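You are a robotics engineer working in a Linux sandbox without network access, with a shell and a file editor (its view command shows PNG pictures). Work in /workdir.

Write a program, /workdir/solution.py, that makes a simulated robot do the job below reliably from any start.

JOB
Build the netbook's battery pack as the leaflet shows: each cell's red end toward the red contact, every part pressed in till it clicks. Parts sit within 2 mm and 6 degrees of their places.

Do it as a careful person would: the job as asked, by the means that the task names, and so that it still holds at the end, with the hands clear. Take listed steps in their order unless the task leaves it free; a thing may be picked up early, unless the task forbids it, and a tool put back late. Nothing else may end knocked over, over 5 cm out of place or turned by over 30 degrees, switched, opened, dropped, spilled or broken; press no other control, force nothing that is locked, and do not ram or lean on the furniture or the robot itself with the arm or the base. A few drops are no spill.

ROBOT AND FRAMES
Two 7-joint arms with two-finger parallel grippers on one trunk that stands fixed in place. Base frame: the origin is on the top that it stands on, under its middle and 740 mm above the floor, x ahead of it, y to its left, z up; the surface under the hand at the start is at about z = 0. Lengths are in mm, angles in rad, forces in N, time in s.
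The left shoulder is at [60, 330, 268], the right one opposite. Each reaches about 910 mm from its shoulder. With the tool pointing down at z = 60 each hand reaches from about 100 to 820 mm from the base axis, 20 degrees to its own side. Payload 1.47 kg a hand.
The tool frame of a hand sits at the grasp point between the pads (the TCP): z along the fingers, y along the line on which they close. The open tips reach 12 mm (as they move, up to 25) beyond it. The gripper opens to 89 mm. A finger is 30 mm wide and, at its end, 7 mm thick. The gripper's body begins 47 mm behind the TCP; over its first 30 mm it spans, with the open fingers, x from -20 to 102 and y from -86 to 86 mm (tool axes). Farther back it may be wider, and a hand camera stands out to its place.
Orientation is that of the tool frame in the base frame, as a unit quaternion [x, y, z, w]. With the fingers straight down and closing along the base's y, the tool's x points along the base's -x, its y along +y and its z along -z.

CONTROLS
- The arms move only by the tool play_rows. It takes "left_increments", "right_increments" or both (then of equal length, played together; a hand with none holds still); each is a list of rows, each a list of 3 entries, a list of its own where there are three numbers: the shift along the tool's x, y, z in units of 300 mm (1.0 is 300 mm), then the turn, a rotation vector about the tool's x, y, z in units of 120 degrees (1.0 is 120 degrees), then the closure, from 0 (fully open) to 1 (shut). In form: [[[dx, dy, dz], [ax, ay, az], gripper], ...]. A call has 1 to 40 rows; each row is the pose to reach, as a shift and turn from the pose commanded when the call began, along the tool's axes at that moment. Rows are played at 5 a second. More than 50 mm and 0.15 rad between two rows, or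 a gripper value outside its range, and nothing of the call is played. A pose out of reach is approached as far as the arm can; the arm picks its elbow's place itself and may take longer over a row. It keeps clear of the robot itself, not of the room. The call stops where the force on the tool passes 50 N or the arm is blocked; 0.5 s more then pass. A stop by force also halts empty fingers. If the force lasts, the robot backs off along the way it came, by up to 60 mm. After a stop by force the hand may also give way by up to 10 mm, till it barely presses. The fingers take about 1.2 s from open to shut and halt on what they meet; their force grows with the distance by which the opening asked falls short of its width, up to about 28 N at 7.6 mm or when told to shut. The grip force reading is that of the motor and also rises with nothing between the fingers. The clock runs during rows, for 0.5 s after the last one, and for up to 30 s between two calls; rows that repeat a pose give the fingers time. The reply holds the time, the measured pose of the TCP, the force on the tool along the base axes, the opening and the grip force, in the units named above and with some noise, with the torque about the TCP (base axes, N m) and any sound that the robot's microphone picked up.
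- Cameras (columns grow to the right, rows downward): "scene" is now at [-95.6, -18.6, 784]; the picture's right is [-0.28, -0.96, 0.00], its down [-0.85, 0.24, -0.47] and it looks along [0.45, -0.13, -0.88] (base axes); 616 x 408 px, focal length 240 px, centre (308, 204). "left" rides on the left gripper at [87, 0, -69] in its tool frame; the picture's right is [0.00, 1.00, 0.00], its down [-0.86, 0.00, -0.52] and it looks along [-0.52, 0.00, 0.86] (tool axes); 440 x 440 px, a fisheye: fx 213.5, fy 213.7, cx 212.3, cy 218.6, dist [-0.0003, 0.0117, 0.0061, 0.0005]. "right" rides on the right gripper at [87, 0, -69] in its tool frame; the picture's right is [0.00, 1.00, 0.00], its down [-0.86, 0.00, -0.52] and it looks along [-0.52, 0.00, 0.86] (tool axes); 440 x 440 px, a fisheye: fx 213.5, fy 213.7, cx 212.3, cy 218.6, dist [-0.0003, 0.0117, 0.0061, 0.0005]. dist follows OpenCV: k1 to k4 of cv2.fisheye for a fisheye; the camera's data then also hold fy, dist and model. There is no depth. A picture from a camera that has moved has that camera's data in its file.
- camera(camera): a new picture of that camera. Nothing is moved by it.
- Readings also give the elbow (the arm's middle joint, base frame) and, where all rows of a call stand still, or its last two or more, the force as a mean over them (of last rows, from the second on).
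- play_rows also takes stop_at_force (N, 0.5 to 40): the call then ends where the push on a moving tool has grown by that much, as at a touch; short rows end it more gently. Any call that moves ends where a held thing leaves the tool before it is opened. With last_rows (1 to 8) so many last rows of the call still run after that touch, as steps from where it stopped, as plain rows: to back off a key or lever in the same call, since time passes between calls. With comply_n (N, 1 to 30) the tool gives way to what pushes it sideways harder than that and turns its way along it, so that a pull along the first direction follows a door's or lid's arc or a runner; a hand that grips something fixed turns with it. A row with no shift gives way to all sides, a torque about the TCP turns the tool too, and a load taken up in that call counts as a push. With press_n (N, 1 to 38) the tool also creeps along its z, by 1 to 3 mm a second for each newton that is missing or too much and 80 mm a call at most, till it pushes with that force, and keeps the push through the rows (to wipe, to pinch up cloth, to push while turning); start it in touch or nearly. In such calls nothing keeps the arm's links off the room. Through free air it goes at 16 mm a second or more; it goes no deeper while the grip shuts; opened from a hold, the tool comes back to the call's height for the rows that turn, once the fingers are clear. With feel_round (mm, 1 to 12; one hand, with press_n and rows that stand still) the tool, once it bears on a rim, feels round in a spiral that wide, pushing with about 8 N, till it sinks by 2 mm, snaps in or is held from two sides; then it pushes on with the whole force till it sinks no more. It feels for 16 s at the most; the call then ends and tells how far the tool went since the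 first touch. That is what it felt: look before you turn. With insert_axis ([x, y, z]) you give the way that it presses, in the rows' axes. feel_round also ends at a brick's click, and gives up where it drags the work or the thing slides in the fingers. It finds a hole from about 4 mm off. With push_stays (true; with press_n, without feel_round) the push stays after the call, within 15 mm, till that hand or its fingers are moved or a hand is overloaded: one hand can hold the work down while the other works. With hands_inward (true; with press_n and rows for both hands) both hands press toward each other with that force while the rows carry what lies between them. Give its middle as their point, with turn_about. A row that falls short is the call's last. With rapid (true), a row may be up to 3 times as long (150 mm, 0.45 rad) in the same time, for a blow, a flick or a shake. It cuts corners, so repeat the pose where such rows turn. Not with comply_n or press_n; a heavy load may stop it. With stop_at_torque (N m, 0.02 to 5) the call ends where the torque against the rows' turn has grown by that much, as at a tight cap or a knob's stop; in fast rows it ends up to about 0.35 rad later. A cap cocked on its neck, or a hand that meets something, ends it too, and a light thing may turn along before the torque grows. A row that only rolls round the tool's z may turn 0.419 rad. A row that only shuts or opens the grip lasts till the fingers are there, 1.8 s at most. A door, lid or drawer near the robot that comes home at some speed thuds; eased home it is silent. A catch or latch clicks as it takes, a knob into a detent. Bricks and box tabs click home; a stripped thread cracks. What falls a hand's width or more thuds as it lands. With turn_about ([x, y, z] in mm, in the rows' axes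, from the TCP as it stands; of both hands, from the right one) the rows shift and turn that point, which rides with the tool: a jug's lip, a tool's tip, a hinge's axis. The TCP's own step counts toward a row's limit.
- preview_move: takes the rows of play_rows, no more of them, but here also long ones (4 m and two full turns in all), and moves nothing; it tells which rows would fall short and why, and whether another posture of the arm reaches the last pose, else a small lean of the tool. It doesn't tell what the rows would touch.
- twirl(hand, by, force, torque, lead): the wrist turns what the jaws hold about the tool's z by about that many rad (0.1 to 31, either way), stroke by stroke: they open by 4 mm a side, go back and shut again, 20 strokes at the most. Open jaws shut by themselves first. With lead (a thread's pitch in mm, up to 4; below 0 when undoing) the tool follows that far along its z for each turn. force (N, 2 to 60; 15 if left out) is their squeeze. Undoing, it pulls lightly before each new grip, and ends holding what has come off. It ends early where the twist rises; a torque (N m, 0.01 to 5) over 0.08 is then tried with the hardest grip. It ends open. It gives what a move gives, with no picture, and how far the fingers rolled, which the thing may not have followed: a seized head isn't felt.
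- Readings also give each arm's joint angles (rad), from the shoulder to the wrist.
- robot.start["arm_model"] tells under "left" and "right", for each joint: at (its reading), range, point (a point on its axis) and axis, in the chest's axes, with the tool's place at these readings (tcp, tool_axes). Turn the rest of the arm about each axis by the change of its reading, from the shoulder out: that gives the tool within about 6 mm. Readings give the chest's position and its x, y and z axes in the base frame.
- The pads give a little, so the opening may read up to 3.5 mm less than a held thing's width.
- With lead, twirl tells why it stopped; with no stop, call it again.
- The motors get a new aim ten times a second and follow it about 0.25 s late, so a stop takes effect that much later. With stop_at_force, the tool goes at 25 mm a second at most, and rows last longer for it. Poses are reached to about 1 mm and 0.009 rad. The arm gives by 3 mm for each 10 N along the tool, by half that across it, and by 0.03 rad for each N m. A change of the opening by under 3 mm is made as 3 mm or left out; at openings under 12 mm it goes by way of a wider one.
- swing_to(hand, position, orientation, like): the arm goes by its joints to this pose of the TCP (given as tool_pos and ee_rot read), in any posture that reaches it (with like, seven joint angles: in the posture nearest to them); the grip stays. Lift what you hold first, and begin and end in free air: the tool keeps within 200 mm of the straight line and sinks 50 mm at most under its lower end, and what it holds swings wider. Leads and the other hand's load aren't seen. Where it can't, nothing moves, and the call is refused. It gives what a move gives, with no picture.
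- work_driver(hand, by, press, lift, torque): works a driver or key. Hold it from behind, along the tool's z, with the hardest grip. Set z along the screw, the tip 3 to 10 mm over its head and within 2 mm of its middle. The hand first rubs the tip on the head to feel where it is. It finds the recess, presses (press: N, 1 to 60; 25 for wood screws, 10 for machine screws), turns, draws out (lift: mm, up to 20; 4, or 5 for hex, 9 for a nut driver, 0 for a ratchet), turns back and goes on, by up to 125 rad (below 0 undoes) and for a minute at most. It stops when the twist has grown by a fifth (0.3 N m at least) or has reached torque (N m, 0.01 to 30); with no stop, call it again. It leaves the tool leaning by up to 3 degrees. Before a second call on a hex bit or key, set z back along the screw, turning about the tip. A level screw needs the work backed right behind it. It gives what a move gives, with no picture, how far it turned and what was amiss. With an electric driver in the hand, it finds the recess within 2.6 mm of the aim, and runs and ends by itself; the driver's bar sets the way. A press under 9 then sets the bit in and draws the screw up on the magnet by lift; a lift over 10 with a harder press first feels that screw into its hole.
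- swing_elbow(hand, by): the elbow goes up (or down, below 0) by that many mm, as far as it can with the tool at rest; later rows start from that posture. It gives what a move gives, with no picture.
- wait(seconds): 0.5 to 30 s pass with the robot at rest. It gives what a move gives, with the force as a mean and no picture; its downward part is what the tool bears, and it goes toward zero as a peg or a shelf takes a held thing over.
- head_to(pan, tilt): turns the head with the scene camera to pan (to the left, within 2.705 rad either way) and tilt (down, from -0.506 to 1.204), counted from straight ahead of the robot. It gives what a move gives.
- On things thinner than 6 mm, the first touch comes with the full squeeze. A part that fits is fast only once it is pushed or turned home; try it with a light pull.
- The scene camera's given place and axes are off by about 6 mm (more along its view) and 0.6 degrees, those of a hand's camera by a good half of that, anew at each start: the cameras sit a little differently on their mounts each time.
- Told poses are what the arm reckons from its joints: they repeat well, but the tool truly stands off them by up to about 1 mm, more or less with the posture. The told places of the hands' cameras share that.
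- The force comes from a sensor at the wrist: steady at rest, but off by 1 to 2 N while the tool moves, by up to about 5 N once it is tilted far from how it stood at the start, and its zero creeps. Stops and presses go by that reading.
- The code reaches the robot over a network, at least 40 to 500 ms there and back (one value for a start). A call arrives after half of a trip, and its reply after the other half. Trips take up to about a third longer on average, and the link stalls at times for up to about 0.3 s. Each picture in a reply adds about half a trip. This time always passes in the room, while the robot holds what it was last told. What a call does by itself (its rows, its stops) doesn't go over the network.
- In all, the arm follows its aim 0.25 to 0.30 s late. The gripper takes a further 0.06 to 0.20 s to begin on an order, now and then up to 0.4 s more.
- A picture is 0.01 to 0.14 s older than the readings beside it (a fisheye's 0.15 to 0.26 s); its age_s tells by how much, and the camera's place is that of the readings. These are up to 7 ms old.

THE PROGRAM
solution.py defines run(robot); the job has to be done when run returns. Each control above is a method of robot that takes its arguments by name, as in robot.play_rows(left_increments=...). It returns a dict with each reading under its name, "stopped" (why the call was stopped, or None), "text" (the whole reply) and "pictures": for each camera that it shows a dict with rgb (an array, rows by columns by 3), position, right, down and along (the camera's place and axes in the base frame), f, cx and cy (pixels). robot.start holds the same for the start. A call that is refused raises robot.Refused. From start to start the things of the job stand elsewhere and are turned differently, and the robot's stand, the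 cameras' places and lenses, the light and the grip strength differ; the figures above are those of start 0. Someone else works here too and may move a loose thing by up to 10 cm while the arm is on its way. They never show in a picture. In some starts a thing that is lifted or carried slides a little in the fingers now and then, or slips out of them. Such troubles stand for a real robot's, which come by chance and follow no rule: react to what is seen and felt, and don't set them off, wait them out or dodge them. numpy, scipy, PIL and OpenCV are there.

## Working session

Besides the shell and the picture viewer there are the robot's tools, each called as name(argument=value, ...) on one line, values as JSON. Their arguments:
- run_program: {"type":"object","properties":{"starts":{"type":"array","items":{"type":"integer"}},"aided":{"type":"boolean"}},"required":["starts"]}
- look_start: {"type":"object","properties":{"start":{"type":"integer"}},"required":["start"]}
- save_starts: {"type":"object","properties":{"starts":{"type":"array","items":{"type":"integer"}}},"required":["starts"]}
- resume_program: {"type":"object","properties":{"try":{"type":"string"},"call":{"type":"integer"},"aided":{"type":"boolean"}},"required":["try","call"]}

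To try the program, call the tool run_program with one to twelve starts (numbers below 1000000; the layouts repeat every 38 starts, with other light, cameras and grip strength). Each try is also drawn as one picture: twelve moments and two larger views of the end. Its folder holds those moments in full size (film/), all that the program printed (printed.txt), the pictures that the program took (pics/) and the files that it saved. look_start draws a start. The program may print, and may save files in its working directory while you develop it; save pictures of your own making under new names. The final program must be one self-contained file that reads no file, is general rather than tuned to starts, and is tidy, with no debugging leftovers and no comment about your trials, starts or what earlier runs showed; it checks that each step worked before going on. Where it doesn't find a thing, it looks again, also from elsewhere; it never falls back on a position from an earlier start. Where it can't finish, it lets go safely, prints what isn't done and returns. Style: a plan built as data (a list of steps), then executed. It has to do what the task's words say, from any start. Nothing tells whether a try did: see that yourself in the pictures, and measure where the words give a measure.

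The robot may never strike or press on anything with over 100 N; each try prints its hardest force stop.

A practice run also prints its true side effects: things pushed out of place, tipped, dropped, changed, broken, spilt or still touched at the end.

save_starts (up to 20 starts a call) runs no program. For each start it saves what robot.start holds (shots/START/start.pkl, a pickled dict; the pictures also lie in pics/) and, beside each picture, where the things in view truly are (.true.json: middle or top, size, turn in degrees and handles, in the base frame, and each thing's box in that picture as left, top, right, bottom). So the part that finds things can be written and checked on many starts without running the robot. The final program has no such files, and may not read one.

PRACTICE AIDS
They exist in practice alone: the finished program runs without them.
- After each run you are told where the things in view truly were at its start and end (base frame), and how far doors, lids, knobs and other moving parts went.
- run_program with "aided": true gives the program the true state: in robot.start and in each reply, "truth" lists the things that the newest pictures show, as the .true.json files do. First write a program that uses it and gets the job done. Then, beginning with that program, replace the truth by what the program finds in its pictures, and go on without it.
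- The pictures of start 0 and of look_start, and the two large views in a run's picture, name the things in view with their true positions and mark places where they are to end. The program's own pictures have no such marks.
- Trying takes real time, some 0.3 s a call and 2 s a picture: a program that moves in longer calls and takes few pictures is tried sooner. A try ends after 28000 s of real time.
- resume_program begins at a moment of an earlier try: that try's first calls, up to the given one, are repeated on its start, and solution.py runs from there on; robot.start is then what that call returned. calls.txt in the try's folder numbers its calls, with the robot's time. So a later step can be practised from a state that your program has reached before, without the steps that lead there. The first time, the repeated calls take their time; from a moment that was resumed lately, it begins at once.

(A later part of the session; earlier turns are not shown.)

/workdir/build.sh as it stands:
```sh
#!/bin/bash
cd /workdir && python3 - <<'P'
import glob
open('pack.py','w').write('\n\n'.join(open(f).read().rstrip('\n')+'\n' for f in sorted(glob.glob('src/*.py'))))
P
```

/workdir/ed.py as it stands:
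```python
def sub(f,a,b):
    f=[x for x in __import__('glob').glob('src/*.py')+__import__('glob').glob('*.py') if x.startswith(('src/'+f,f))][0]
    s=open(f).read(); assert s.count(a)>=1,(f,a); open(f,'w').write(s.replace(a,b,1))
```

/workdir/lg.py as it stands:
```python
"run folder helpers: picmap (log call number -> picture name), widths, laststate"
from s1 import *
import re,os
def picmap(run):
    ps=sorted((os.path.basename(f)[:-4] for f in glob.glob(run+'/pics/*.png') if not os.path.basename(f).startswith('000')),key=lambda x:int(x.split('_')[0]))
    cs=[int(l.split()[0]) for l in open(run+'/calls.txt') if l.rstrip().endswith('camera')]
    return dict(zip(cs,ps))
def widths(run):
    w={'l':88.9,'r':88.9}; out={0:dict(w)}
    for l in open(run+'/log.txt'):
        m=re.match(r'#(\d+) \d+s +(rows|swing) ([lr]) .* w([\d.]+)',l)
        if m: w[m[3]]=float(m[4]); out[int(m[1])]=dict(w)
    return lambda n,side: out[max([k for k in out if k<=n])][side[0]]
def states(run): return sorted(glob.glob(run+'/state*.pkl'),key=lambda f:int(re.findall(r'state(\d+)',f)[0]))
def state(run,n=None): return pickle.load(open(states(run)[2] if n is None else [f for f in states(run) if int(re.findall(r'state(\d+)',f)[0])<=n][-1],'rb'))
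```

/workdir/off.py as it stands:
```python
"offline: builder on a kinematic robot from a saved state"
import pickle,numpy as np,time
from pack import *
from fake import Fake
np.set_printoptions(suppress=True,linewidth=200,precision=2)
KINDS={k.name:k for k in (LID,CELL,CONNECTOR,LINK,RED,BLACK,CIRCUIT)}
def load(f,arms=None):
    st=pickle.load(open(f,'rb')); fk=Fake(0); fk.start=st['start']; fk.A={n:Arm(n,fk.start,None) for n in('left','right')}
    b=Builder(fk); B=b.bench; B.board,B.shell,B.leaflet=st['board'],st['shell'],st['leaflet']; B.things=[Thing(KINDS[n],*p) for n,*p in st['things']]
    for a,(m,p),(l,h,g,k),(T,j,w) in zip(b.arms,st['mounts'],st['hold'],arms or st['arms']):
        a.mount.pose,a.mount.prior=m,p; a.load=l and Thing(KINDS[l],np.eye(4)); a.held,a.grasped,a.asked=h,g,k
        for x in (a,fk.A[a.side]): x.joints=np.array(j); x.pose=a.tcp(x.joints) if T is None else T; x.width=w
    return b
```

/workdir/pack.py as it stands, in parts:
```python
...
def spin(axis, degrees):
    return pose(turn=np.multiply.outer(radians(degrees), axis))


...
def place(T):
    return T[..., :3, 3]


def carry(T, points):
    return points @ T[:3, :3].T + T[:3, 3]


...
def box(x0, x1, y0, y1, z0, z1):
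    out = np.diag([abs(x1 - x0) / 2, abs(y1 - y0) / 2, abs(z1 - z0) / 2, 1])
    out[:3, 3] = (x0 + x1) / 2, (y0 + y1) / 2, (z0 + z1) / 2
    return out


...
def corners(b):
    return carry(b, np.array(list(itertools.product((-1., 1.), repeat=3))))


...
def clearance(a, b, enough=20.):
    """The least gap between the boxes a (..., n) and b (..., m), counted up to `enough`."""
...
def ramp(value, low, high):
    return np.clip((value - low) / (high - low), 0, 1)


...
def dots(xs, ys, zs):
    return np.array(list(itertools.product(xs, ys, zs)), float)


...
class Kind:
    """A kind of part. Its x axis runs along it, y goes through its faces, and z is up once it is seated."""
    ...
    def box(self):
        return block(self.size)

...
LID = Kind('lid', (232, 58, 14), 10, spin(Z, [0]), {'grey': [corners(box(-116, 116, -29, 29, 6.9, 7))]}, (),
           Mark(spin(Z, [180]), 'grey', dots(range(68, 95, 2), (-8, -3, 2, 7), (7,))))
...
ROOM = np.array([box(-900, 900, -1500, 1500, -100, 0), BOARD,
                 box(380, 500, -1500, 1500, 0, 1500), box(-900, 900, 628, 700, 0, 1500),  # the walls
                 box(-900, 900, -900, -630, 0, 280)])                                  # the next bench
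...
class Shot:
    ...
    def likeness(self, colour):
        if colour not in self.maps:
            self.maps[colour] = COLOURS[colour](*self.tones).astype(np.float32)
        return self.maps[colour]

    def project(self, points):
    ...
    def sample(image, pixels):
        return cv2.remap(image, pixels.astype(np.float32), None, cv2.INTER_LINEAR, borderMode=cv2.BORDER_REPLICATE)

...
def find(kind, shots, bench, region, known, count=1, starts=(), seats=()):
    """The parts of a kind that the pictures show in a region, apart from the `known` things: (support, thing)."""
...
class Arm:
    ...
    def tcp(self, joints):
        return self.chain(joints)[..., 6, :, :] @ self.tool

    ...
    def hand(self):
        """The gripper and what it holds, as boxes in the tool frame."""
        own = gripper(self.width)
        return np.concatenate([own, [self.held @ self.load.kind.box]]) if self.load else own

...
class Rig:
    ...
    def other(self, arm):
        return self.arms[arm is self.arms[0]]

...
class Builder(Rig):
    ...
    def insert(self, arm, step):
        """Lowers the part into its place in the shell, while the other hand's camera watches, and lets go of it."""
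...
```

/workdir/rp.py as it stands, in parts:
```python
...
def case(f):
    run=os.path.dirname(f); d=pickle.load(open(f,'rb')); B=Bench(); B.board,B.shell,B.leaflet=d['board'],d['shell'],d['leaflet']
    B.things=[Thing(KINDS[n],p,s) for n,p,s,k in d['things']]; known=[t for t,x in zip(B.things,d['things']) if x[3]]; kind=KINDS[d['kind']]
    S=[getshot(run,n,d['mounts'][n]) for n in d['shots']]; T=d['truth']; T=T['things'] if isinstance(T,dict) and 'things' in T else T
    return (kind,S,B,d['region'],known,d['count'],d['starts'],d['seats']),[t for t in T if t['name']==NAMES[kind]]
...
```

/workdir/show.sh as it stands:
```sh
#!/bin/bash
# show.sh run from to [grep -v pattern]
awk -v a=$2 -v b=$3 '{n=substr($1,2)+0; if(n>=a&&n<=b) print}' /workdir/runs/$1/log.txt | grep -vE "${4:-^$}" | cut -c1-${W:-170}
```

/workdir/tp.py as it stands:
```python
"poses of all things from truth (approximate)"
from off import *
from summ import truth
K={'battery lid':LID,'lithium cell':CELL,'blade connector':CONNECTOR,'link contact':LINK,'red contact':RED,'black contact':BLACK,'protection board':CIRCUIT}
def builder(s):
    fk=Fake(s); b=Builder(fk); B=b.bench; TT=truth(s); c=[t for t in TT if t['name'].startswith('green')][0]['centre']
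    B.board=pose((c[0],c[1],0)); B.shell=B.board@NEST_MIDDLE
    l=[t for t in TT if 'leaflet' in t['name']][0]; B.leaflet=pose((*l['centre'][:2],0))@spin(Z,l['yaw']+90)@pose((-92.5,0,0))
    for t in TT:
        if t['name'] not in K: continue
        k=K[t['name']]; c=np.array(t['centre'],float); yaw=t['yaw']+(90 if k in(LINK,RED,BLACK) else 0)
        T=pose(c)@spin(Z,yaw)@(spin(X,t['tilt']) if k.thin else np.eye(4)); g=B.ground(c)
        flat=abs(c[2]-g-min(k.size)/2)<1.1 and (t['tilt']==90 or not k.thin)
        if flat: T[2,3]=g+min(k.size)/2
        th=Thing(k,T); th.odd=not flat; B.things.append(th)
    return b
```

```bash
cd /workdir; cat >> sw3.py <<'E'
K=[e for e in H if e['kind']=='ok' and e['back']]
for lo,hi in ((0,5),(5,15),(15,20),(20,25),(25,35),(35,99)):
    k=[e for e in K if lo<=e['arc']<hi]; print(lo,hi,len(k),np.quantile([e['dt']-1.14*e['span'].max()-1.12 for e in k],[.1,.5,.9,1]))
for e in ev:
    if e['dq']>.4: print(e['f'][-3:],e['n'],e['h'],'HOLD' if e['hold'] else '',e['s'],e['e'],e['dq'],f"dt{e['dt']:.1f} arc{e.get('arc',0):.0f} self{e['self']:.0f} pole{e['pole']:.0f} oth{e['oth']:.0f}")
E
python3 sw3.py | tail -n +8; ./show.sh 042_start182 434 438 | cut -c1-140;  ./show.sh 042_start182 613 618 | cut -c1-140
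```

```text
0 5 349 [-0.33 -0.13  0.41  1.47]
5 15 238 [-0.35 -0.1   0.23  1.34]
15 20 38 [-0.23  0.09  0.59  1.53]
20 25 31 [-0.13  0.24  1.11  3.94]
25 35 27 [-0.27  0.36  1.11  1.43]
35 99 16 [-0.44  0.25  0.99  1.2 ]
114 657 l HOLD [ 1.  -0.   0.   2.6 -0.   0.6 -1.6] [ 1.6  0.8 -0.6  1.6  1.7  0.6  1.5] 2.77 dt2.3 arc23 self150 pole22 oth103
114 760 r  [-0.8 -0.1  0.   2.7 -0.4  1.  -2.1] [-1.5 -0.   0.   2.5  0.   1.1 -2. ] 0.41 dt2.5 arc0 self111 pole150 oth150
122 682 l HOLD [ 1.3  0.2  0.   2.2  0.1  0.9 -1.3] [ 1.5  0.  -0.6  2.3  0.   0.8  2.5] 0.53 dt5.3 arc4 self150 pole32 oth34
124 105 r HOLD [ 1.2 -0.1  0.   2.6 -0.   0.6 -0.3] [ 1.4  0.2  0.   2.1 -1.   1.   0.6] 0.52 dt2.3 arc7 self150 pole41 oth30
124 608 r  [ 0.  -0.6  0.   2.   0.   1.8  0. ] [ 1.8 -1.1  0.   2.5 -1.   1.2  0.9] 2.91 dt6.0 arc0 self150 pole55 oth39
132 626 r HOLD [-0.3 -0.1  0.   2.4  0.3  1.  -0.7] [ 0.8  0.   0.   2.5  0.   0.6 -0.8] 0.52 dt2.2 arc0 self150 pole150 oth150
138 417 r HOLD [ 1.2  0.1  0.   2.4  0.   0.6 -0.4] [ 0.7  0.2  0.   2.4  1.5  0.6 -2.3] 1.81 dt1.6 arc13 self150 pole64 oth80
149 155 r  [ 0.7  0.2  0.6  2.4 -1.7  0.6  2.2] [ 1.1 -0.   0.2  2.5  0.   0.6  1.2] 0.47 dt2.7 arc0 self150 pole27 oth1
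166 261 l HOLD [ 0.2 -0.   0.   2.3 -0.   0.9  0.2] [ 1.1 -0.   0.   2.5 -0.   0.6 -0.5] 0.48 dt2.0 arc1 self150 pole89 oth98
172 491 r  [ 0.3 -0.1  0.1  2.5  0.8  0.7  2.4] [ 1.   0.   0.   2.5 -0.3  1.1  1.2] 0.43 dt2.2 arc0 self150 pole122 oth150
177 65 r  [ 0.  -0.6  0.   2.   0.   1.8  0. ] [ 1.8 -1.  -0.6  2.2 -1.9  0.5 -1.4] 0.85 dt4.7 arc0 self150 pole150 oth150
177 69 r  [ 1.8 -0.4 -0.6  2.7 -1.9  0.5 -1.4] [ 1.7 -1.  -0.5  2.2 -1.9  0.5 -1.4] 0.7 dt2.8 arc0 self100 pole43 oth-1
177 335 l  [ 1.1 -0.2  0.   2.9  2.3  0.4 -1.1] [ 1.1 -0.8  0.   2.4  2.3  0.4 -1.1] 2.91 dt5.1 arc0 self44 pole56 oth132
177 410 l HOLD [ 0.2 -0.4  0.   2.9 -0.   0.6  0.4] [ 0.7  0.3  0.6  2.2 -1.7  0.7  2.1] 0.66 dt3.0 arc18 self102 pole61 oth47
179 605 r  [ 0.6 -0.1  0.   2.6 -0.   0.6 -0.9] [-0.1  0.   0.   2.4 -0.1  1.2 -1.1] 0.5 dt2.6 arc0 self150 pole150 oth150
182 436 r HOLD [ 0.  -0.6  0.   2.   0.   1.8  0. ] [ 1.5  0.2 -0.6  2.3  0.2  0.7  2.3] 1.66 dt1.9 arc6 self150 pole150 oth150
182 616 r HOLD [-0.1 -0.3  0.   2.8 -0.   0.9 -1.6] [ 0.8 -0.   0.   2.5 -0.   0.7  2.4] 3.53 dt2.3 arc12 self106 pole150 oth150
184 66 r  [ 0.  -0.6  0.   2.   0.   1.8  0. ] [ 1.9 -1.3 -0.6  2.3 -1.7  0.7 -2.2] 1.38 dt4.4 arc0 self150 pole150 oth150
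184 70 r  [ 1.9 -0.7 -0.6  2.8 -1.7  0.7 -2.2] [ 1.8 -1.3 -0.5  2.3 -1.7  0.6 -2.1] 0.94 dt2.9 arc0 self83 pole54 oth68
186 741 r  [-0.1 -0.   0.   2.4  0.3  1.2 -1.4] [ 0.7 -0.   0.   2.4  0.   0.8  0.2] 0.42 dt3.2 arc0 self150 pole150 oth150
190 350 l  [ 0.  -0.   0.   2.6  0.   0.6  1.8] [ 1.3 -0.   0.   2.6  0.   0.6  1.8] 0.69 dt2.5 arc0 self150 pole18 oth129
192 218 l HOLD [ 1.7 -0.2 -0.5  1.4 -0.7  2.4  2.1] [-0.  -0.1  0.   2.6  1.2  1.2 -2.5] 3.44 dt4.2 arc70 self150 pole137 oth150
193 66 l HOLD [ 0.3 -0.1 -0.   2.5  0.   0.7  0.5] [0.4 0.1 0.  2.5 1.3 1.4 0.5] 0.61 dt1.7 arc4 self150 pole150 oth150
197 640 r  [ 0.9  0.2  0.   2.3 -0.   0.6 -0.6] [-0.3 -0.   0.   2.3  0.   0.8 -1.8] 0.45 dt4.0 arc0 self150 pole150 oth150
#434 706s    rows r n6 d[0.0, -11.7, -43.4] a[-0.0, -0.0, 0.0] feel None -> [475.4, -419.5, 87.6] F[0.1, 0.1, -0.8] w18.4 
#434 706s ===== left back cell cpu 226
#434 706s insert right 
#435 710s    swing r [324.0, -330.0, 423.0] q[0.0, -0.6, 0.0, 2.0, 0.0, 1.8, 0.0] dq0.01 w18.4 
#436 711s    swing r [347.0, 26.0, 73.0] q[1.5, 0.2, -0.6, 2.3, 0.2, 0.7, 2.3] dq1.66 w0.0 stopped (right hand): the held thing left the too
#436 711s SETBACK insert the cell slipped out of the right hand
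#436 711s back_off 
#436 711s ===== left back cell cpu 227
#436 711s locate right 
#437 726s    swing r [341.0, -204.0, 74.0] q[0.7, -0.0, 0.0, 2.6, -0.5, 1.0, 1.0] dq0.06 w0.0 
#613 1021s    rows r n5 d[0.2, 0.1, 20.6] a[0.0, 0.1, 0.0] feel 4 -> [301.3, -350.0, 42.2] F[0.2, -0.3, 0.1] w28.1 
#614 1022s    rows r n1 d[0.0, 0.0, 0.0] a[0.0, -0.0, -0.0] feel None -> [302.0, -350.2, 42.0] F[2.4, -0.3, 0.2] w18.4 
#615 1024s    rows r n6 d[0.1, -11.6, -43.5] a[0.0, 0.0, 0.0] feel None -> [301.0, -350.1, 86.9] F[0.1, -0.4, -0.5] w18.4 
#615 1024s ===== middle front cell cpu 307
#615 1024s insert right 
#616 1026s    swing r [326.0, -45.0, 99.0] q[0.8, -0.0, 0.0, 2.5, -0.0, 0.7, 2.4] dq3.53 w0.0 stopped (right hand): the held thing left the 
#616 1026s SETBACK insert the cell slipped out of the right hand
#616 1026s back_off 
#616 1026s ===== middle front cell cpu 307
#616 1026s locate right 
#617 1033s    swing r [348.0, -369.0, 75.0] q[-0.1, 0.1, 0.0, 2.4, -0.1, 1.1, -1.6] dq0.14 w0.0 
```

```bash
cd /workdir; cat > /tmp/q.py <<'E'
import glob,re,numpy as np,collections
Z=collections.defaultdict(list); slips=[]
for f in sorted(glob.glob('runs/039_*/log.txt')+glob.glob('runs/04[23]_*/log.txt')):
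    hold=None; cur=None; prev=''
    for l in open(f):
        m=re.match(r'#\d+ \d+s (present|insert|inspect|lay_down) ([lr])',l)
        if m: hold=m[2]; cur=[0]; Z[m[1]].append(cur)
        if '=====' in l or ' press ' in l: hold=None
        m=re.match(r'#(\d+) \d+s +swing ([lr]) (\[.*?\])',l)
        if m and m[2]==hold: cur[0]=max(cur[0],eval(m[3])[2])
        if 'held thing left' in l and 'SETBACK' not in l and 'CHAOS' not in prev: slips.append(l.split()[2]+(' lift' if 'n6' in l else ''))
        prev=l
for k,v in Z.items(): v=np.array(v)[:,0]; print(k,len(v),[(t,round((v>t).mean(),2)) for t in (130,200,260,350)])
print(collections.Counter(slips))
E
python3 /tmp/q.py; cat fake.py | head -50; cat o2.py
```

```text
inspect 27 [(130, np.float64(1.0)), (200, np.float64(0.07)), (260, np.float64(0.0)), (350, np.float64(0.0))]
present 178 [(130, np.float64(0.39)), (200, np.float64(0.15)), (260, np.float64(0.11)), (350, np.float64(0.09))]
insert 374 [(130, np.float64(0.21)), (200, np.float64(0.07)), (260, np.float64(0.02)), (350, np.float64(0.02))]
lay_down 47 [(130, np.float64(0.26)), (200, np.float64(0.13)), (260, np.float64(0.02)), (350, np.float64(0.02))]
Counter({'rows lift': 8, 'swing': 5, 'rows': 2})
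"kinematic stand-in for the robot"
import pickle,numpy as np
from pack import *
CAMERA = frame(Y, (-0.52, 0, 0.86), (87, 0, -69))
class Fake:
    class Refused(Exception): pass
    def __init__(s,k):
        s.start=pickle.load(open(f'/workdir/shots/{k}/start.pkl','rb')); s.A={n:Arm(n,s.start,None) for n in('left','right')}; s.t=0
    def rep(s,**k):
        r=dict(stopped=None,text='',time_s=s.t,pictures={},**k)
        for n,a in s.A.items():
            r[n+'_tool_pos']=place(a.pose); r[n+'_ee_rot']=Rotation.from_matrix(a.pose[:3,:3]).as_quat(); r[n+'_joint angles']=a.joints
            r[n+'_ft_force']=r[n+'_wrist_torque']=np.zeros(3); r[n+'_width']=a.width
        return r
    def swing_to(s,hand,position,orientation,like):
        a=s.A[hand]; s.t+=1+2*abs(a.joints-like).max(); a.joints=np.array(like); a.pose=pose(position,Rotation.from_quat(orientation).as_rotvec()); return s.rep()
    def wait(s,seconds): s.t+=seconds; return s.rep()
    def play_rows(s,**k):
        for n,a in s.A.items():
            rows=k.get(n+'_increments')
            if rows:
                a.pose=a.pose@pose(np.array(rows[-1][0])*300,np.array(rows[-1][1])*radians(120)); a.width=89*(1-rows[-1][2]); j=a.solve(a.pose,a.joints)
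                if np.isnan(j).any(): print('FAKE: rows out of reach')
                else: a.joints=j
                s.t+=.5+.2*len(rows)
        return s.rep()
    def camera(s,camera):
        C=s.A[camera].pose@CAMERA; p=dict(s.start['pictures'][camera]); p.update(position=place(C),right=C[:3,0],down=C[:3,1],along=C[:3,2])
        return dict(stopped=None,text='',pictures={camera:p})
from tp import *
import sys
for s in map(int,sys.argv[1:]):
    b=builder(s); line=''
    for a in b.arms[::-1]: b.park(a)
    home=[(a.pose,a.joints) for a in b.arms]
    for t in list(b.bench.things):
        tag=f" {t.kind.name[:4]}{place(t.pose)[:2].round().astype(int).tolist()}{'*' if t.odd else ''}"
        W=ways_to_pick(t,b.bench)
        if not W: line+=tag+':NOWAY'; continue
        res=[]
        for a in b.handier(t):
            for x,(p,j) in zip(b.arms,home):
                for y in (x,b.robot.A[x.side]): y.pose,y.joints=p,j
            try:
                st='raise'; b.park(b.other(a),RAISED if a.sign*t.pose[1,3]<-120 else PARKED)
                st='look'; b.look(a,corners(t.box),lambda way:12*abs(way[:,2]-.87),b.bench.boxes([t]),(135,160,200))
                a.grip(W[0].width+10)
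                st='appr'; i=b.approach(a,t.pose@[w.tool for w in W],2*np.array([w.cost for w in W]),40); j=a.joints
                st='park'; b.park(a); res.append(f'{a.side[0]}ok'+('FAR' if a.sign*t.pose[1,3]<-60 else '')+(f'c{W[i].cost:.0f}' if W[i].cost>6 else '')+(f'{j[2:6].round(1)}' if j[5]<0.45 else '')); break
            except Setback as e: res.append(a.side[0]+'-'+st)
        if len(res)>1 or len(res[0])>3: line+=tag+':'+','.join(res)
    if line: print(s,line,flush=True)
```

```bash
cd /workdir; cat > /tmp/e.py <<'E'
import sys; sys.path.insert(0,'/workdir')
from ed import sub
sub('40','''    def swing(self, joints, target):
''','''    def stages(self, start, end):
        """Postures up to the `end`, so near each other that the robot takes no way of its own between them."""
        share = np.linspace(0, 1, 9)[:, None]
        path = self.tcp(start + share * (end - start))
        line, up = place(path), path[:, 2, :3]
        bulge, sway = (norm(v - v[0] - share * (v[-1] - v[0]), axis=1).max() for v in (line, up))
        if bulge < 160 and line[:, 2].min() > line[[0, -1], 2].min() - 35 and (sway < 0.22 or not self.load):
            return [end]
        return self.stages(start, (start + end) / 2) + self.stages((start + end) / 2, end)

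    def swing(self, joints, target):
''')
sub('50','''        span = abs(end - start).max()
        share = np.linspace(0, 1, 3 + int(span / 0.03))
        path = start + np.outer(share, end - start)
        line = place(arm.tcp(path))
        if (any(abs(np.r_[start, end] - swing).max() < 0.25 for swing in self.barred)
                or norm(line - line[0] - np.outer(share, line[-1] - line[0]), axis=1).max() > 170
                or line[:, 2].min() < line[[0, -1], 2].min() - 40):
            return False
        room = self.room(arm, path, arm.hand(), obstacles)
''','''        if any(abs(np.r_[start, end] - swing).max() < 0.25 for swing in self.barred):
            return False
        span = abs(end - start).max()
        share = np.linspace(0, 1, 3 + int(span / 0.03))
        room = self.room(arm, start + np.outer(share, end - start), arm.hand(), obstacles)
''')
sub('50','''                    arm.swing(stop, target if stop is joints else arm.tcp(stop))
                    if stop is joints:
                        return True
                    if abs(arm.joints - stop).max() < 0.3:
                        continue
''','''                    for stage in arm.stages(arm.joints, stop):
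                        arm.swing(stage, target if stage is joints else arm.tcp(stage))
                        if stage is joints:
                            return True
                        if abs(arm.joints - stage).max() > 0.3:
                            break
                    else:
                        continue
''')
sub('50','''        routes = [[arm.joints]]
''','''        stops.sort(key=lambda s: arm.tcp(s)[2, 3] if arm.load else 0)     # a load is carried low, in case it slips
        routes = [[arm.joints]]
''')
E
python3 /tmp/e.py; ./build.sh; grep -E "find lid|CHAOS|=====.*lid" runs/043_start195/log.txt | head -14 | cut -c1-150; echo; grep -E "find lid|CHAOS|SETBACK.*lid" runs/043_start194/log.txt | tail -n +3 | cut -c1-150
```

```text
#48 86s   find lid 0.85 [439.8, -45.2, 19.6] x[-0.0, -1.0, -0.0] z[-0.0, -0.0, 1.0] err[-0.2, -0.2, 0.6] true yaw-90.0 tilt0 4s
#461 847s CHAOS drop cell
#652 1199s ===== lid cpu 314
#659 1210s   find lid 0.85 [439.5, -45.2, 19.6] x[-0.0, -1.0, 0.0] z[0.0, 0.0, 1.0] err[-0.5, -0.2, 0.6] true yaw-90.0 tilt0 1s
#667 1225s ===== lid cpu 317
#668 1227s CHAOS drop lid
#671 1232s ===== lid cpu 317
#677 1242s   find lid 0.32 [365.3, -8.6, 39.3] x[-0.14, 0.99, -0.0] z[0.02, 0.01, 1.0] err[0.3, 25.4, 9.3] true yaw-82.0 tilt23 6s
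#680 1252s   find lid 0.23 [365.4, -9.3, 39.3] x[-0.14, 0.99, -0.0] z[0.03, 0.0, 1.0] err[0.4, 24.7, 9.3] true yaw-82.0 tilt23 5s
#683 1262s   find lid 0.23 [365.4, -9.3, 39.3] x[-0.14, 0.99, -0.0] z[0.03, 0.0, 1.0] err[0.4, 24.7, 9.3] true yaw-82.0 tilt23 7s
#689 1277s   find lid none
#692 1290s   find lid none
#695 1304s   find lid none
#696 1314s ===== lid cpu 361

#657 1171s   find lid 0.77 [440.0, -45.2, 19.6] x[-0.0, -1.0, -0.0] z[0.0, -0.0, 1.0] err[0.0, -0.2, 0.6] true yaw-90.0 tilt0 1s
#668 1190s CHAOS drop lid
#671 1195s SETBACK insert the lid slipped out of the right hand
#677 1204s   find lid 0.47 [298.3, -27.0, 39.8] x[-0.1, -1.0, 0.0] z[0.01, -0.0, 1.0] err[-2.7, 10.0, 9.8] true yaw-95.0 tilt23 4s
#683 1215s   find lid none
#686 1226s   find lid none
#689 1236s   find lid none
#689 1236s SETBACK locate the lid is no longer where it was
#717 1284s   find lid 0.32 [298.4, -36.1, 39.9] x[-0.09, -1.0, -0.02] z[0.01, -0.02, 1.0] err[-2.6, 0.9, 9.9] true yaw-95.0 tilt23 7s
#723 1299s   find lid 0.24 [293.6, -87.6, 39.1] x[-0.1, -1.0, 0.0] z[-0.63, 0.06, 0.77] err[-7.4, -50.6, 9.1] true yaw-95.0 tilt23 4s
#727 1309s   find lid none
#730 1320s   find lid none
#730 1320s SETBACK locate the lid is no longer where it was
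#757 1367s   find lid 0.27 [308.5, -37.1, 39.8] x[-0.09, -1.0, 0.01] z[-0.01, 0.01, 1.0] err[7.5, -0.1, 9.8] true yaw-95.0 tilt23 11s
#763 1388s   find lid 0.33 [303.9, -38.0, 39.4] x[-0.1, -1.0, -0.01] z[0.0, -0.01, 1.0] err[2.9, -1.0, 9.4] true yaw-95.0 tilt23 6s
#766 1400s   find lid none
#769 1410s   find lid none
#769 1410s SETBACK locate the lid is no longer where it was
#796 1466s   find lid 0.38 [295.4, -36.6, 40.0] x[-0.08, -1.0, -0.01] z[-0.02, -0.01, 1.0] err[-5.6, 0.4, 10.0] true yaw-95.0 tilt23 7s
#802 1482s   find lid 0.20 [295.7, -27.4, 40.4] x[-0.1, -1.0, -0.0] z[-0.03, 0.0, 1.0] err[-5.3, 9.6, 10.4] true yaw-95.0 tilt23 5s
#805 1491s   find lid none
#808 1501s   find lid none
#808 1501s SETBACK locate the lid is no longer where it was
#835 1547s   find lid 0.34 [298.8, -36.2, 39.8] x[-0.09, -1.0, -0.01] z[0.01, -0.01, 1.0] err[-2.2, 0.8, 9.8] true yaw-95.0 tilt23 8s
#841 1564s   find lid 0.25 [306.4, -37.9, 39.8] x[-0.09, -1.0, 0.01] z[-0.01, 0.01, 1.0] err[5.4, -0.9, 9.8] true yaw-95.0 tilt23 4s
#844 1575s   find lid 0.22 [305.6, -37.6, 39.3] x[-0.09, -1.0, 0.01] z[0.0, 0.01, 1.0] err[4.6, -0.6, 9.3] true yaw-95.0 tilt23 7s
#847 1586s   find lid 0.22 [305.6, -37.6, 39.3] x[-0.09, -1.0, 0.01] z[0.0, 0.01, 1.0] err[4.6, -0.6, 9.3] true yaw-95.0 tilt23 7s
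#856 1609s SETBACK close_on the fingers missed the lid
#856 1609s SETBACK pick the fingers missed the lid
#863 1620s   find lid 0.30 [312.9, -12.5, 38.7] x[0.18, 0.98, -0.01] z[0.0, 0.01, 1.0] err[2.9, 19.5, 3.7] true yaw-100.0 tilt11 6s
#867 1632s   find lid 0.24 [313.1, -12.1, 38.6] x[0.18, 0.98, -0.0] z[-0.0, 0.0, 1.0] err[3.1, 19.9, 3.6] true yaw-100.0 tilt11 9s
#870 1646s   find lid 0.24 [313.1, -12.1, 38.6] x[0.18, 0.98, -0.0] z[-0.0, 0.0, 1.0] err[3.1, 19.9, 3.6] true yaw-100.0 tilt11 10s
#876 1664s   find lid 0.44 [301.2, -76.9, 39.9] x[0.17, 0.98, 0.0] z[-0.0, 0.0, 1.0] err[-8.8, -44.9, 4.9] true yaw-100.0 tilt11 5s
#882 1676s   find lid 0.33 [164.2, -6.8, 7.0] x[0.0, -1.0, 0.0] z[-0.0, 0.0, 1.0] err[-145.8, 25.2, -28.0] true yaw-100.0 tilt11 3s
#885 1684s   find lid 0.32 [164.2, 12.4, 7.0] x[0.0, -1.0, -0.0] z[-0.0, -0.0, 1.0] err[-145.8, 44.4, -28.0] true yaw-100.0 tilt11 3s
#888 1692s   find lid 0.24 [164.0, -77.8, 7.0] x[0.0, -1.0, 0.0] z[0.0, 0.0, 1.0] err[-146.0, -45.8, -28.0] true yaw-100.0 tilt11 5s
#888 1692s SETBACK locate the lid is no longer where it was
#915 1737s   find lid 0.46 [309.2, -33.8, 39.7] x[-0.17, -0.99, -0.01] z[-0.02, -0.01, 1.0] err[-0.8, -1.8, 4.7] true yaw-100.0 tilt11 6s
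#921 1752s   find lid 0.29 [312.9, -11.9, 38.7] x[0.18, 0.98, -0.01] z[-0.0, 0.01, 1.0] err[2.9, 20.1, 3.7] true yaw-100.0 tilt11 7s
#924 1762s   find lid 0.23 [313.1, -11.7, 38.5] x[0.18, 0.98, -0.01] z[-0.01, 0.01, 1.0] err[3.1, 20.3, 3.5] true yaw-100.0 tilt11 10s
#927 1778s   find lid 0.22 [312.7, -11.4, 39.6] x[0.19, 0.98, -0.01] z[-0.0, 0.01, 1.0] err[2.7, 20.6, 4.6] true yaw-100.0 tilt11 12s
#933 1798s   find lid 0.49 [309.7, -32.6, 38.3] x[-0.17, -0.98, -0.01] z[-0.02, -0.0, 1.0] err[-0.3, -0.6, 3.3] true yaw-100.0 tilt11 6s
#939 1811s   find lid 0.48 [309.4, -32.2, 39.2] x[-0.18, -0.98, 0.0] z[-0.02, 0.0, 1.0] err[-0.6, -0.2, 4.2] true yaw-100.0 tilt11 6s
```

```bash
cd /workdir; cat d1.py; export OMP_NUM_THREADS=1; R=170 python3 rp.py 043_195:677 043_194:677
```

```text
"debug a find: python3 d1.py run:call:kind x y z"
from rp import *
import pack
run,n,k=sys.argv[1].split(':'); c=np.array(sys.argv[2:5],float)
args,T=case(glob.glob(f"runs/{run.replace('_','_start')}/find{n}_{k}*.pkl")[0])
_s,_f=pack.sightings,pack.fit
def s(kind,colour,shot,*a):
    o=list(_s(kind,colour,shot,*a))
    for sc,p,t in o:
        if norm(p-c)<40: print('seen',shot.n,round(float(sc),2),p.round(),t)
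    return o
def f(kind,start,slack,shots,bench,cover):
    o=_f(kind,start,slack,shots,bench,cover)
    if norm(place(start)-c)<40: print('fit',place(start).round(),'->',place(o[1].pose).round(1),o[1].pose[2,:3].round(2),round(o[0],2),[v.n for v in views_of(place(start),shots)])
    return o
pack.sightings,pack.fit=s,f
print([(round(a,2),place(t.pose).round()) for a,t in pack.find(*args)])
043_195:677 3.3s true [([365.0, -34.0, 30.0], -82.0, 23)]
   0.32 [365.3   -8.63  39.34] x [-0.14  0.99 -0.  ] z [0.02 0.01 1.  ] err [ 0.3  25.37  9.34]
043_194:677 3.0s true [([301.0, -37.0, 30.0], -95.0, 23)]
   0.47 [298.29 -27.03  39.78] x [-0.1 -1.   0. ] z [ 0.01 -0.    1.  ] err [-2.71  9.97  9.78]
```

View /tmp/a.png

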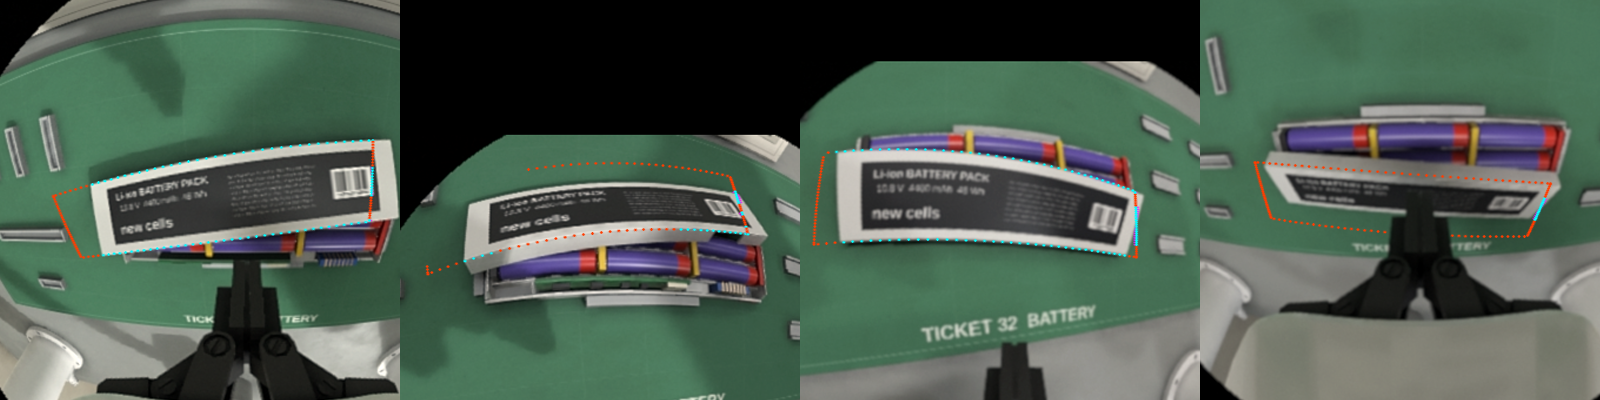

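```bash
cd /workdir; export OMP_NUM_THREADS=1; python3 d1.py 043_195:677:lid 365 -34 30 | cut -c1-120 | head -40; cat l1.py; cat > /tmp/q.py <<'E'
import sys; sys.path.insert(0,'/workdir')
from rp import *
args,T=case('runs/043_start195/find659_lid.pkl'); kind,S,B=args[:3]; f=find(*args)[0][1]
ims=[]
for s in S[:2]:
    P=dots(np.arange(-125,125,.25),np.arange(-35,35,.25),[7]).reshape(1000,280,3); px=s.project(carry(f.pose,P)); im=s.sample(s.rgb,px); k=s.sample(s.likeness('black'),px); g=s.sample(s.likeness('grey'),px)
    ims.append(im.transpose(1,0,2)); ims.append(np.stack([k,g,g],-1).transpose(1,0,2)*255)
    L=im.mean(2); r=L[:,60:70].mean(1); d=np.gradient(r); c=L[250:300].mean(0); e=np.gradient(c)
    print('x edges',(60+d[60:150].argmin())/4-125,(850+d[850:940].argmax())/4-125,'y',(35+e[35:70].argmin())/4-35,(210+e[210:245].argmax())/4-35)
cv2.imwrite('/tmp/a.png',cv2.resize(np.vstack(ims).clip(0,255).astype(np.uint8)[...,::-1],None,fx=.6,fy=.6,interpolation=cv2.INTER_AREA))
E
python3 /tmp/q.py
```

```text
seen 674 0.45 [362.  -5.  26.] 98.27586206896552
seen 674 0.53 [368. -41.  26.] 98.27586206896552
seen 674 0.45 [371. -68.  26.] 98.27586206896552
seen 677 0.35 [362. -11.  26.] 98.27586206896552
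seen 677 0.44 [365. -32.  26.] 98.27586206896552
seen 677 0.33 [371. -71.  26.] 98.27586206896552
fit [334. -39.  30.] -> [334.4 -35.4  33.3] [-0.02 -0.07  1.  ] 0.08 [677, 674]
fit [330. -45.  31.] -> [329.2 -42.   27.7] [-0.02 -0.13  0.99] 0.13 [677, 674]
fit [365. -41.  19.] -> [365.7 -39.7  19. ] [ 0. -0.  1.] 0.32 [674, 677]
fit [365. -41.  19.] -> [364.4 -34.3  30.5] [ 0.   -0.38  0.92] 0.4 [674, 677]
fit [365. -41.  19.] -> [364.4 -34.3  30.5] [ 0.   -0.38  0.92] 0.4 [674, 677]
fit [365. -41.  19.] -> [359.  -33.2  23.4] [0.05 0.36 0.93] 0.1 [674, 677]
fit [365. -41.  19.] -> [364.4 -34.3  30.5] [ 0.   -0.38  0.92] 0.4 [674, 677]
fit [365. -41.  19.] -> [364.4 -34.2  30.4] [ 0.   -0.38  0.93] 0.4 [674, 677]
fit [369. -41.  28.] -> [364.4 -34.3  30.5] [ 0.   -0.38  0.92] 0.4 [674, 677]
fit [369. -41.  28.] -> [364.4 -34.3  30.5] [ 0.   -0.38  0.92] 0.4 [674, 677]
fit [369. -41.  28.] -> [356.9 -33.2  26.8] [0.05 0.23 0.97] 0.12 [674, 677]
fit [369. -41.  28.] -> [364.4 -34.2  30.4] [ 0.   -0.38  0.93] 0.4 [674, 677]
fit [369. -41.  28.] -> [364.4 -34.3  30.5] [ 0.   -0.38  0.92] 0.4 [674, 677]
fit [368. -69.  19.] -> [368.9 -61.5  18.9] [ 0. -0.  1.] 0.31 [674, 677]
fit [368. -69.  19.] -> [371.3 -66.2  13.9] [0.   0.18 0.98] 0.15 [674, 677]
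fit [368. -69.  19.] -> [368.3 -67.3  26. ] [-0.1  -0.51  0.85] 0.08 [674, 677]
fit [368. -69.  19.] -> [372.2 -66.9  16.6] [0.05 0.73 0.69] -0.01 [674, 677]
fit [368. -69.  19.] -> [370.1 -73.7  21.7] [ 0.   -0.09  1.  ] 0.19 [674, 677]
fit [368. -69.  19.] -> [368.7 -60.9  17.9] [-0.01  0.02  1.  ] 0.19 [674, 677]
fit [372. -67.  28.] -> [368.2 -66.5  24.9] [ 0.   -0.17  0.99] 0.1 [674, 677]
fit [372. -67.  28.] -> [371.4 -67.9  36.8] [ 0.   -0.59  0.81] 0.2 [674, 677]
fit [372. -67.  28.] -> [370.8 -64.3  17.4] [0.05 0.7  0.71] -0.01 [674, 677]
fit [372. -67.  28.] -> [368.5 -67.3  27.8] [ 0.01 -0.27  0.96] 0.14 [674, 677]
fit [372. -67.  28.] -> [366.6 -57.1  23.8] [-0.02 -0.13  0.99] 0.14 [674, 677]
fit [359.  -3.  19.] -> [360.6  -4.8  19. ] [-0.  0.  1.] 0.27 [674, 677]
fit [367.  -7.  39.] -> [365.3  -8.6  39.3] [-0.    0.03  1.  ] 0.32 [674, 677]
fit [364.  -5.  30.] -> [361.5 -11.1  30.3] [-0.01  0.01  1.  ] 0.1 [674, 677]
fit [359.  -3.  19.] -> [360.   -4.   21.4] [-0.    0.09  1.  ] 0.2 [674, 677]
fit [359.  -3.  19.] -> [358.8   4.2  30.2] [-0.    0.37  0.93] 0.21 [674, 677]
fit [359.  -3.  19.] -> [360.6  -3.   16.7] [-0.05 -0.6   0.8 ] -0.01 [674, 677]
fit [359.  -3.  19.] -> [363.1 -11.   14.2] [-0.   -0.16  0.99] 0.14 [674, 677]
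fit [359.  -3.  19.] -> [358.6   1.6  22.6] [0.01 0.11 0.99] 0.18 [674, 677]
fit [363.  -5.  28.] -> [359.7  -9.8  24.2] [0.01 0.14 0.99] 0.15 [674, 677]
fit [363.  -5.  28.] -> [361.    1.7  35.9] [-0.    0.57  0.82] 0.2 [674, 677]
"replay all finds matching the globs, compare with the logged result; prints only changes / errors"
from rp import *
for f in sorted(x for g in sys.argv[1:] for x in glob.glob(g)):
    args,T=case(f); kind,S=args[:2]; n=re.findall(r'find(\d+)',f)[0]; t0=time.time(); F=find(*args)
    old=[(float(m[1]),norm(eval(m[2])) if m[2] else np.nan) for l in open(os.path.dirname(f)+'/log.txt') if l.startswith(f'#{n} ') and (m:=re.search(rf'find {kind.name} ([\d.]+) .*?(?:err(\[.*?\])|$)',l))]
    new=[(sc,norm(err(t,T))) for sc,t in F]
    if len(old)!=len(new) or any(e>2.5 or abs(s-o[0])>0.05 for (s,e),o in zip(new,old)) or 'ALL' in os.environ:
        print(f[5:],f'{time.time()-t0:.0f}s','old',np.round(old,2).tolist(),'new',np.round(new,2).tolist(),flush=True)
x edges -100.0 100.0 y -21.5 22.0
x edges -100.25 100.25 y -22.0 21.75
```

View /tmp/a.png

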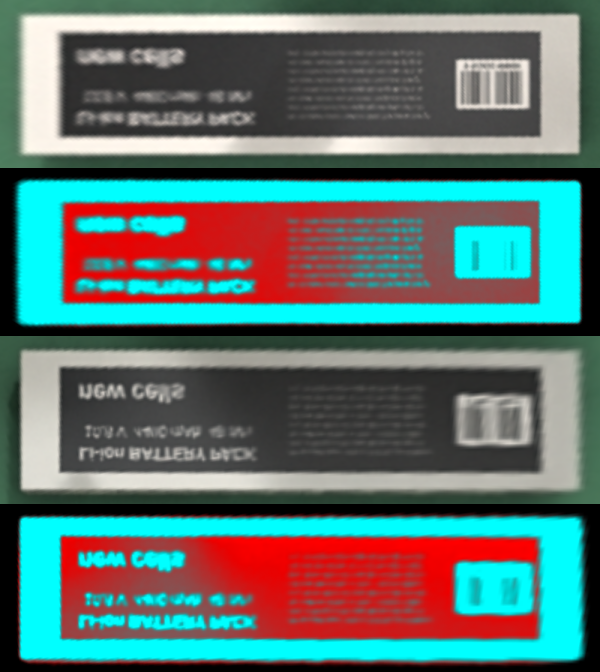

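```bash
cd /workdir; cat > /tmp/e.py <<'E'
import sys; sys.path.insert(0,'/workdir')
from ed import sub
sub('20','''LID = Kind('lid', (232, 58, 14), 10, spin(Z, [0]), {'grey': [corners(box(-116, 116, -29, 29, 6.9, 7))]}, (),
''','''LID = Kind('lid', (232, 58, 14), 10, spin(Z, [0]),
           {'grey': [corners(box(-116, 116, -29, 29, 6.9, 7))], 'black': [corners(box(-100, 100, -22, 22, 6.9, 7))]}, (),
''')
sub('20','''        return self.pose @ self.kind.box

''','''        return self.pose @ self.kind.box

    @property
    def solid(self):
        """The box into which no other thing can reach; the lid is hollow."""
        return self.box @ box(-1, 1, -1, 1, 0.7 if self.kind is LID else -1, 1)

''')
sub('30','''        gaps = np.array([clearance(thing.box[None], under, 5) for under in (*(bench.board @ ROOM[:2])[:, None], cover)])
        score *= 1 - 0.3 * ramp(gaps.min(), -1.5, -5)
''','''        gaps = np.array([max(clearance(thing.box[None], under, 5), min(clearance(thing.solid[None], under), 0))
                         for under in (*(bench.board @ ROOM[:2])[:, None], cover)])
        score *= 1 - 0.3 * ramp(gaps.min(), -1.5, -5)
''')
sub('30','''clearance(thing.box[None], other.box[None]) > -3 for other in [*known, *(b[1] for b in best)]):''','''clearance(thing.solid[None], other.solid[None]) > -3 for other in [*known, *(b[1] for b in best)]):''')
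E
python3 /tmp/e.py; ./build.sh; export OMP_NUM_THREADS=1 OPENBLAS_NUM_THREADS=1; (ALL=1 python3 l1.py 'runs/043_start194/find*_lid.pkl' 'runs/043_start195/find[67]??_lid.pkl' | cut -c1-110 > /tmp/o1) & ALL=1 python3 l1.py 'runs/042_*/find*_lid.pkl' 'runs/039_*/find*_lid.pkl' > /tmp/o2; wait; cat /tmp/o1;  sed -E 's/.*old //' /tmp/o2 | tr -d '[] ' | sed 's/new/>/' | tr '\n' ' '
```

```text
043_start194/find48_lid.pkl 4s old [[0.82, 0.67]] new [[0.65, 0.72]]
043_start194/find657_lid.pkl 1s old [[0.77, 0.63]] new [[0.7, 0.67]]
043_start194/find677_lid.pkl 2s old [[0.47, 14.26]] new [[0.72, 0.63]]
043_start194/find683_lid.pkl 1s old [] new [[0.63, 0.65]]
043_start194/find686_lid.pkl 9s old [] new [[0.6, 0.71]]
043_start194/find689_lid.pkl 10s old [] new [[0.6, 0.71]]
043_start194/find717_lid.pkl 4s old [[0.32, 10.28]] new [[0.63, 0.69]]
043_start194/find723_lid.pkl 2s old [[0.24, 51.94]] new [[0.74, 0.76]]
043_start194/find727_lid.pkl 2s old [] new [[0.73, 0.7]]
043_start194/find730_lid.pkl 2s old [] new [[0.73, 0.7]]
043_start194/find757_lid.pkl 4s old [[0.27, 12.34]] new [[0.62, 1.06]]
043_start194/find763_lid.pkl 2s old [[0.33, 9.89]] new [[0.68, 1.19]]
043_start194/find766_lid.pkl 2s old [] new [[0.68, 0.97]]
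043_start194/find769_lid.pkl 3s old [] new [[0.62, 1.03]]
043_start194/find796_lid.pkl 4s old [[0.38, 11.47]] new [[0.65, 0.95]]
043_start194/find802_lid.pkl 2s old [[0.2, 15.11]] new [[0.66, 0.65]]
043_start194/find805_lid.pkl 9s old [] new [[0.6, 0.57]]
043_start194/find808_lid.pkl 9s old [] new [[0.6, 0.57]]
043_start194/find835_lid.pkl 5s old [[0.34, 10.08]] new [[0.65, 1.26]]
043_start194/find841_lid.pkl 1s old [[0.25, 11.23]] new [[0.62, 0.49]]
043_start194/find844_lid.pkl 2s old [[0.22, 10.39]] new [[0.62, 0.71]]
043_start194/find847_lid.pkl 2s old [[0.22, 10.39]] new [[0.62, 0.71]]
043_start194/find863_lid.pkl 8s old [[0.3, 20.06]] new [[0.55, 1.27]]
043_start194/find867_lid.pkl 11s old [[0.24, 20.46]] new [[0.55, 1.27]]
043_start194/find870_lid.pkl 11s old [[0.24, 20.46]] new [[0.55, 1.27]]
043_start194/find876_lid.pkl 6s old [[0.44, 46.02]] new [[0.41, 46.26]]
043_start194/find882_lid.pkl 3s old [[0.33, 150.59]] new [[0.26, 45.97]]
043_start194/find885_lid.pkl 5s old [[0.32, 154.96]] new [[0.25, 45.72]]
043_start194/find888_lid.pkl 6s old [[0.24, 155.56]] new [[0.25, 45.72]]
043_start194/find915_lid.pkl 6s old [[0.46, 5.1]] new [[0.51, 1.17]]
043_start194/find921_lid.pkl 7s old [[0.29, 20.64]] new [[0.56, 1.02]]
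043_start194/find924_lid.pkl 14s old [[0.23, 20.83]] new [[0.55, 1.19]]
043_start194/find927_lid.pkl 12s old [[0.22, 21.28]] new [[0.55, 1.19]]
043_start194/find933_lid.pkl 7s old [[0.49, 3.37]] new [[0.57, 0.76]]
043_start194/find939_lid.pkl 8s old [[0.48, 4.25]] new [[0.57, 0.85]]
043_start195/find659_lid.pkl 2s old [[0.85, 0.81]] new [[0.76, 0.86]]
043_start195/find677_lid.pkl 2s old [[0.32, 27.05]] new [[0.75, 0.83]]
043_start195/find680_lid.pkl 3s old [[0.23, 26.4]] new [[0.7, 0.85]]
043_start195/find683_lid.pkl 3s old [[0.23, 26.4]] new [[0.7, 0.85]]
043_start195/find689_lid.pkl 2s old [] new [[0.73, 0.91]]
043_start195/find692_lid.pkl 2s old [] new [[0.66, 0.89]]
043_start195/find695_lid.pkl 3s old [] new [[0.66, 0.89]]
043_start195/find722_lid.pkl 5s old [] new [[0.65, 1.23]]
043_start195/find748_lid.pkl 4s old [] new [[0.71, 0.35]]
043_start195/find774_lid.pkl 12s old [[0.2, 32.9]] new [[0.59, 0.83]]
043_start195/find780_lid.pkl 2s old [[0.29, 51.91]] new [[0.76, 0.7]]
043_start195/find783_lid.pkl 2s old [[0.24, 53.63]] new [[0.71, 0.71]]
043_start195/find787_lid.pkl 4s old [[0.24, 53.63]] new [[0.72, 0.82]]
043_start195/find793_lid.pkl 2s old [[0.29, 39.97]] new [[0.72, 0.87]]
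043_start195/find796_lid.pkl 3s old [] new [[0.68, 0.76]]
043_start195/find799_lid.pkl 5s old [] new [[0.65, 1.04]]
0.82,0.62>0.75,0.79 0.88,0.68>0.78,0.79 0.81,0.9>0.71,0.86 0.83,1.4>0.71,1.42 0.83,1.1>0.67,1.09 0.75,1.58>0.7,1.57 0.73,0.99>0.61,1.04 0.74,0.84>0.62,0.9 0.73,0.78>0.61,0.87 0.73,0.75>0.6,0.82 0.74,0.85>0.62,0.98 0.75,1.0>0.63,1.06 0.74,0.58>0.63,0.67 0.75,0.66>0.61,0.73 0.81,0.88>0.71,1.01 0.72,0.9>0.6,1.05 0.72,0.86>0.61,1.0 0.75,0.86>0.62,0.97 0.74,0.66>0.61,0.75 0.73,0.86>0.61,0.96 0.73,0.78>0.61,0.86 0.76,0.73>0.62,0.76 0.73,0.78>0.61,0.87 0.75,0.92>0.64,0.99 0.72,0.62>0.6,0.74 0.75,0.9>0.62,0.97 0.76,0.79>0.63,0.79 0.73,0.82>0.62,0.92 0.75,0.79>0.62,0.82 0.75,0.79>0.62,0.91 0.74,0.71>0.62,0.83 0.72,0.88>0.6,0.98 0.75,0.93>0.61,0.99 0.75,0.83>0.62,0.9 0.74,0.81>0.62,0.87 0.82,0.7>0.71,0.75 0.83,1.59>0.78,1.65 0.83,0.7>0.73,0.8 0.77,0.95>0.75,1.31 0.81,0.73>0.67,0.7 0.88,0.73>0.72,0.73 0.78,0.72>0.53,0.86 0.87,0.66>0.82,0.93 0.85,0.73>0.7,0.77 0.85,0.73>0.7,0.65 0.79,0.44>0.62,0.46 0.83,0.73>0.71,0.77 0.78,0.3>0.61,0.33 0.77,0.17>0.61,0.21 0.63,0.9>0.5,0.92 0.79,0.17>0.62,0.22 0.81,0.65>0.63,0.69 0.81,0.14>0.63,0.22 0.78,0.82>0.65,0.78 0.79,0.9>0.62,0.81 0.89,0.81>0.79,1.0 0.89,1.36>0.79,1.41 0.86,0.73>0.72,0.81 0.8,0.79>0.78,0.98 0.78,0.79>0.66,0.63 0.87,0.91>0.71,0.79 0.88,1.06>0.74,1.16 0.84,0.94>0.74,1.07 0.73,0.99>0.64,0.74 0.75,0.83>0.62,0.6 0.88,0.7>0.71,0.74 0.86,0.78>0.74,0.78 0.83,0.79>0.69,0.89 0.85,0.99>0.72,0.93 0.77,0.66>0.7,0.67 0.87,0.71>0.77,0.74 0.89,0.55>0.75,0.7 0.87,0.73>0.76,0.98 0.83,0.59>0.66,0.61 0.86,0.55>0.68,0.42 
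```

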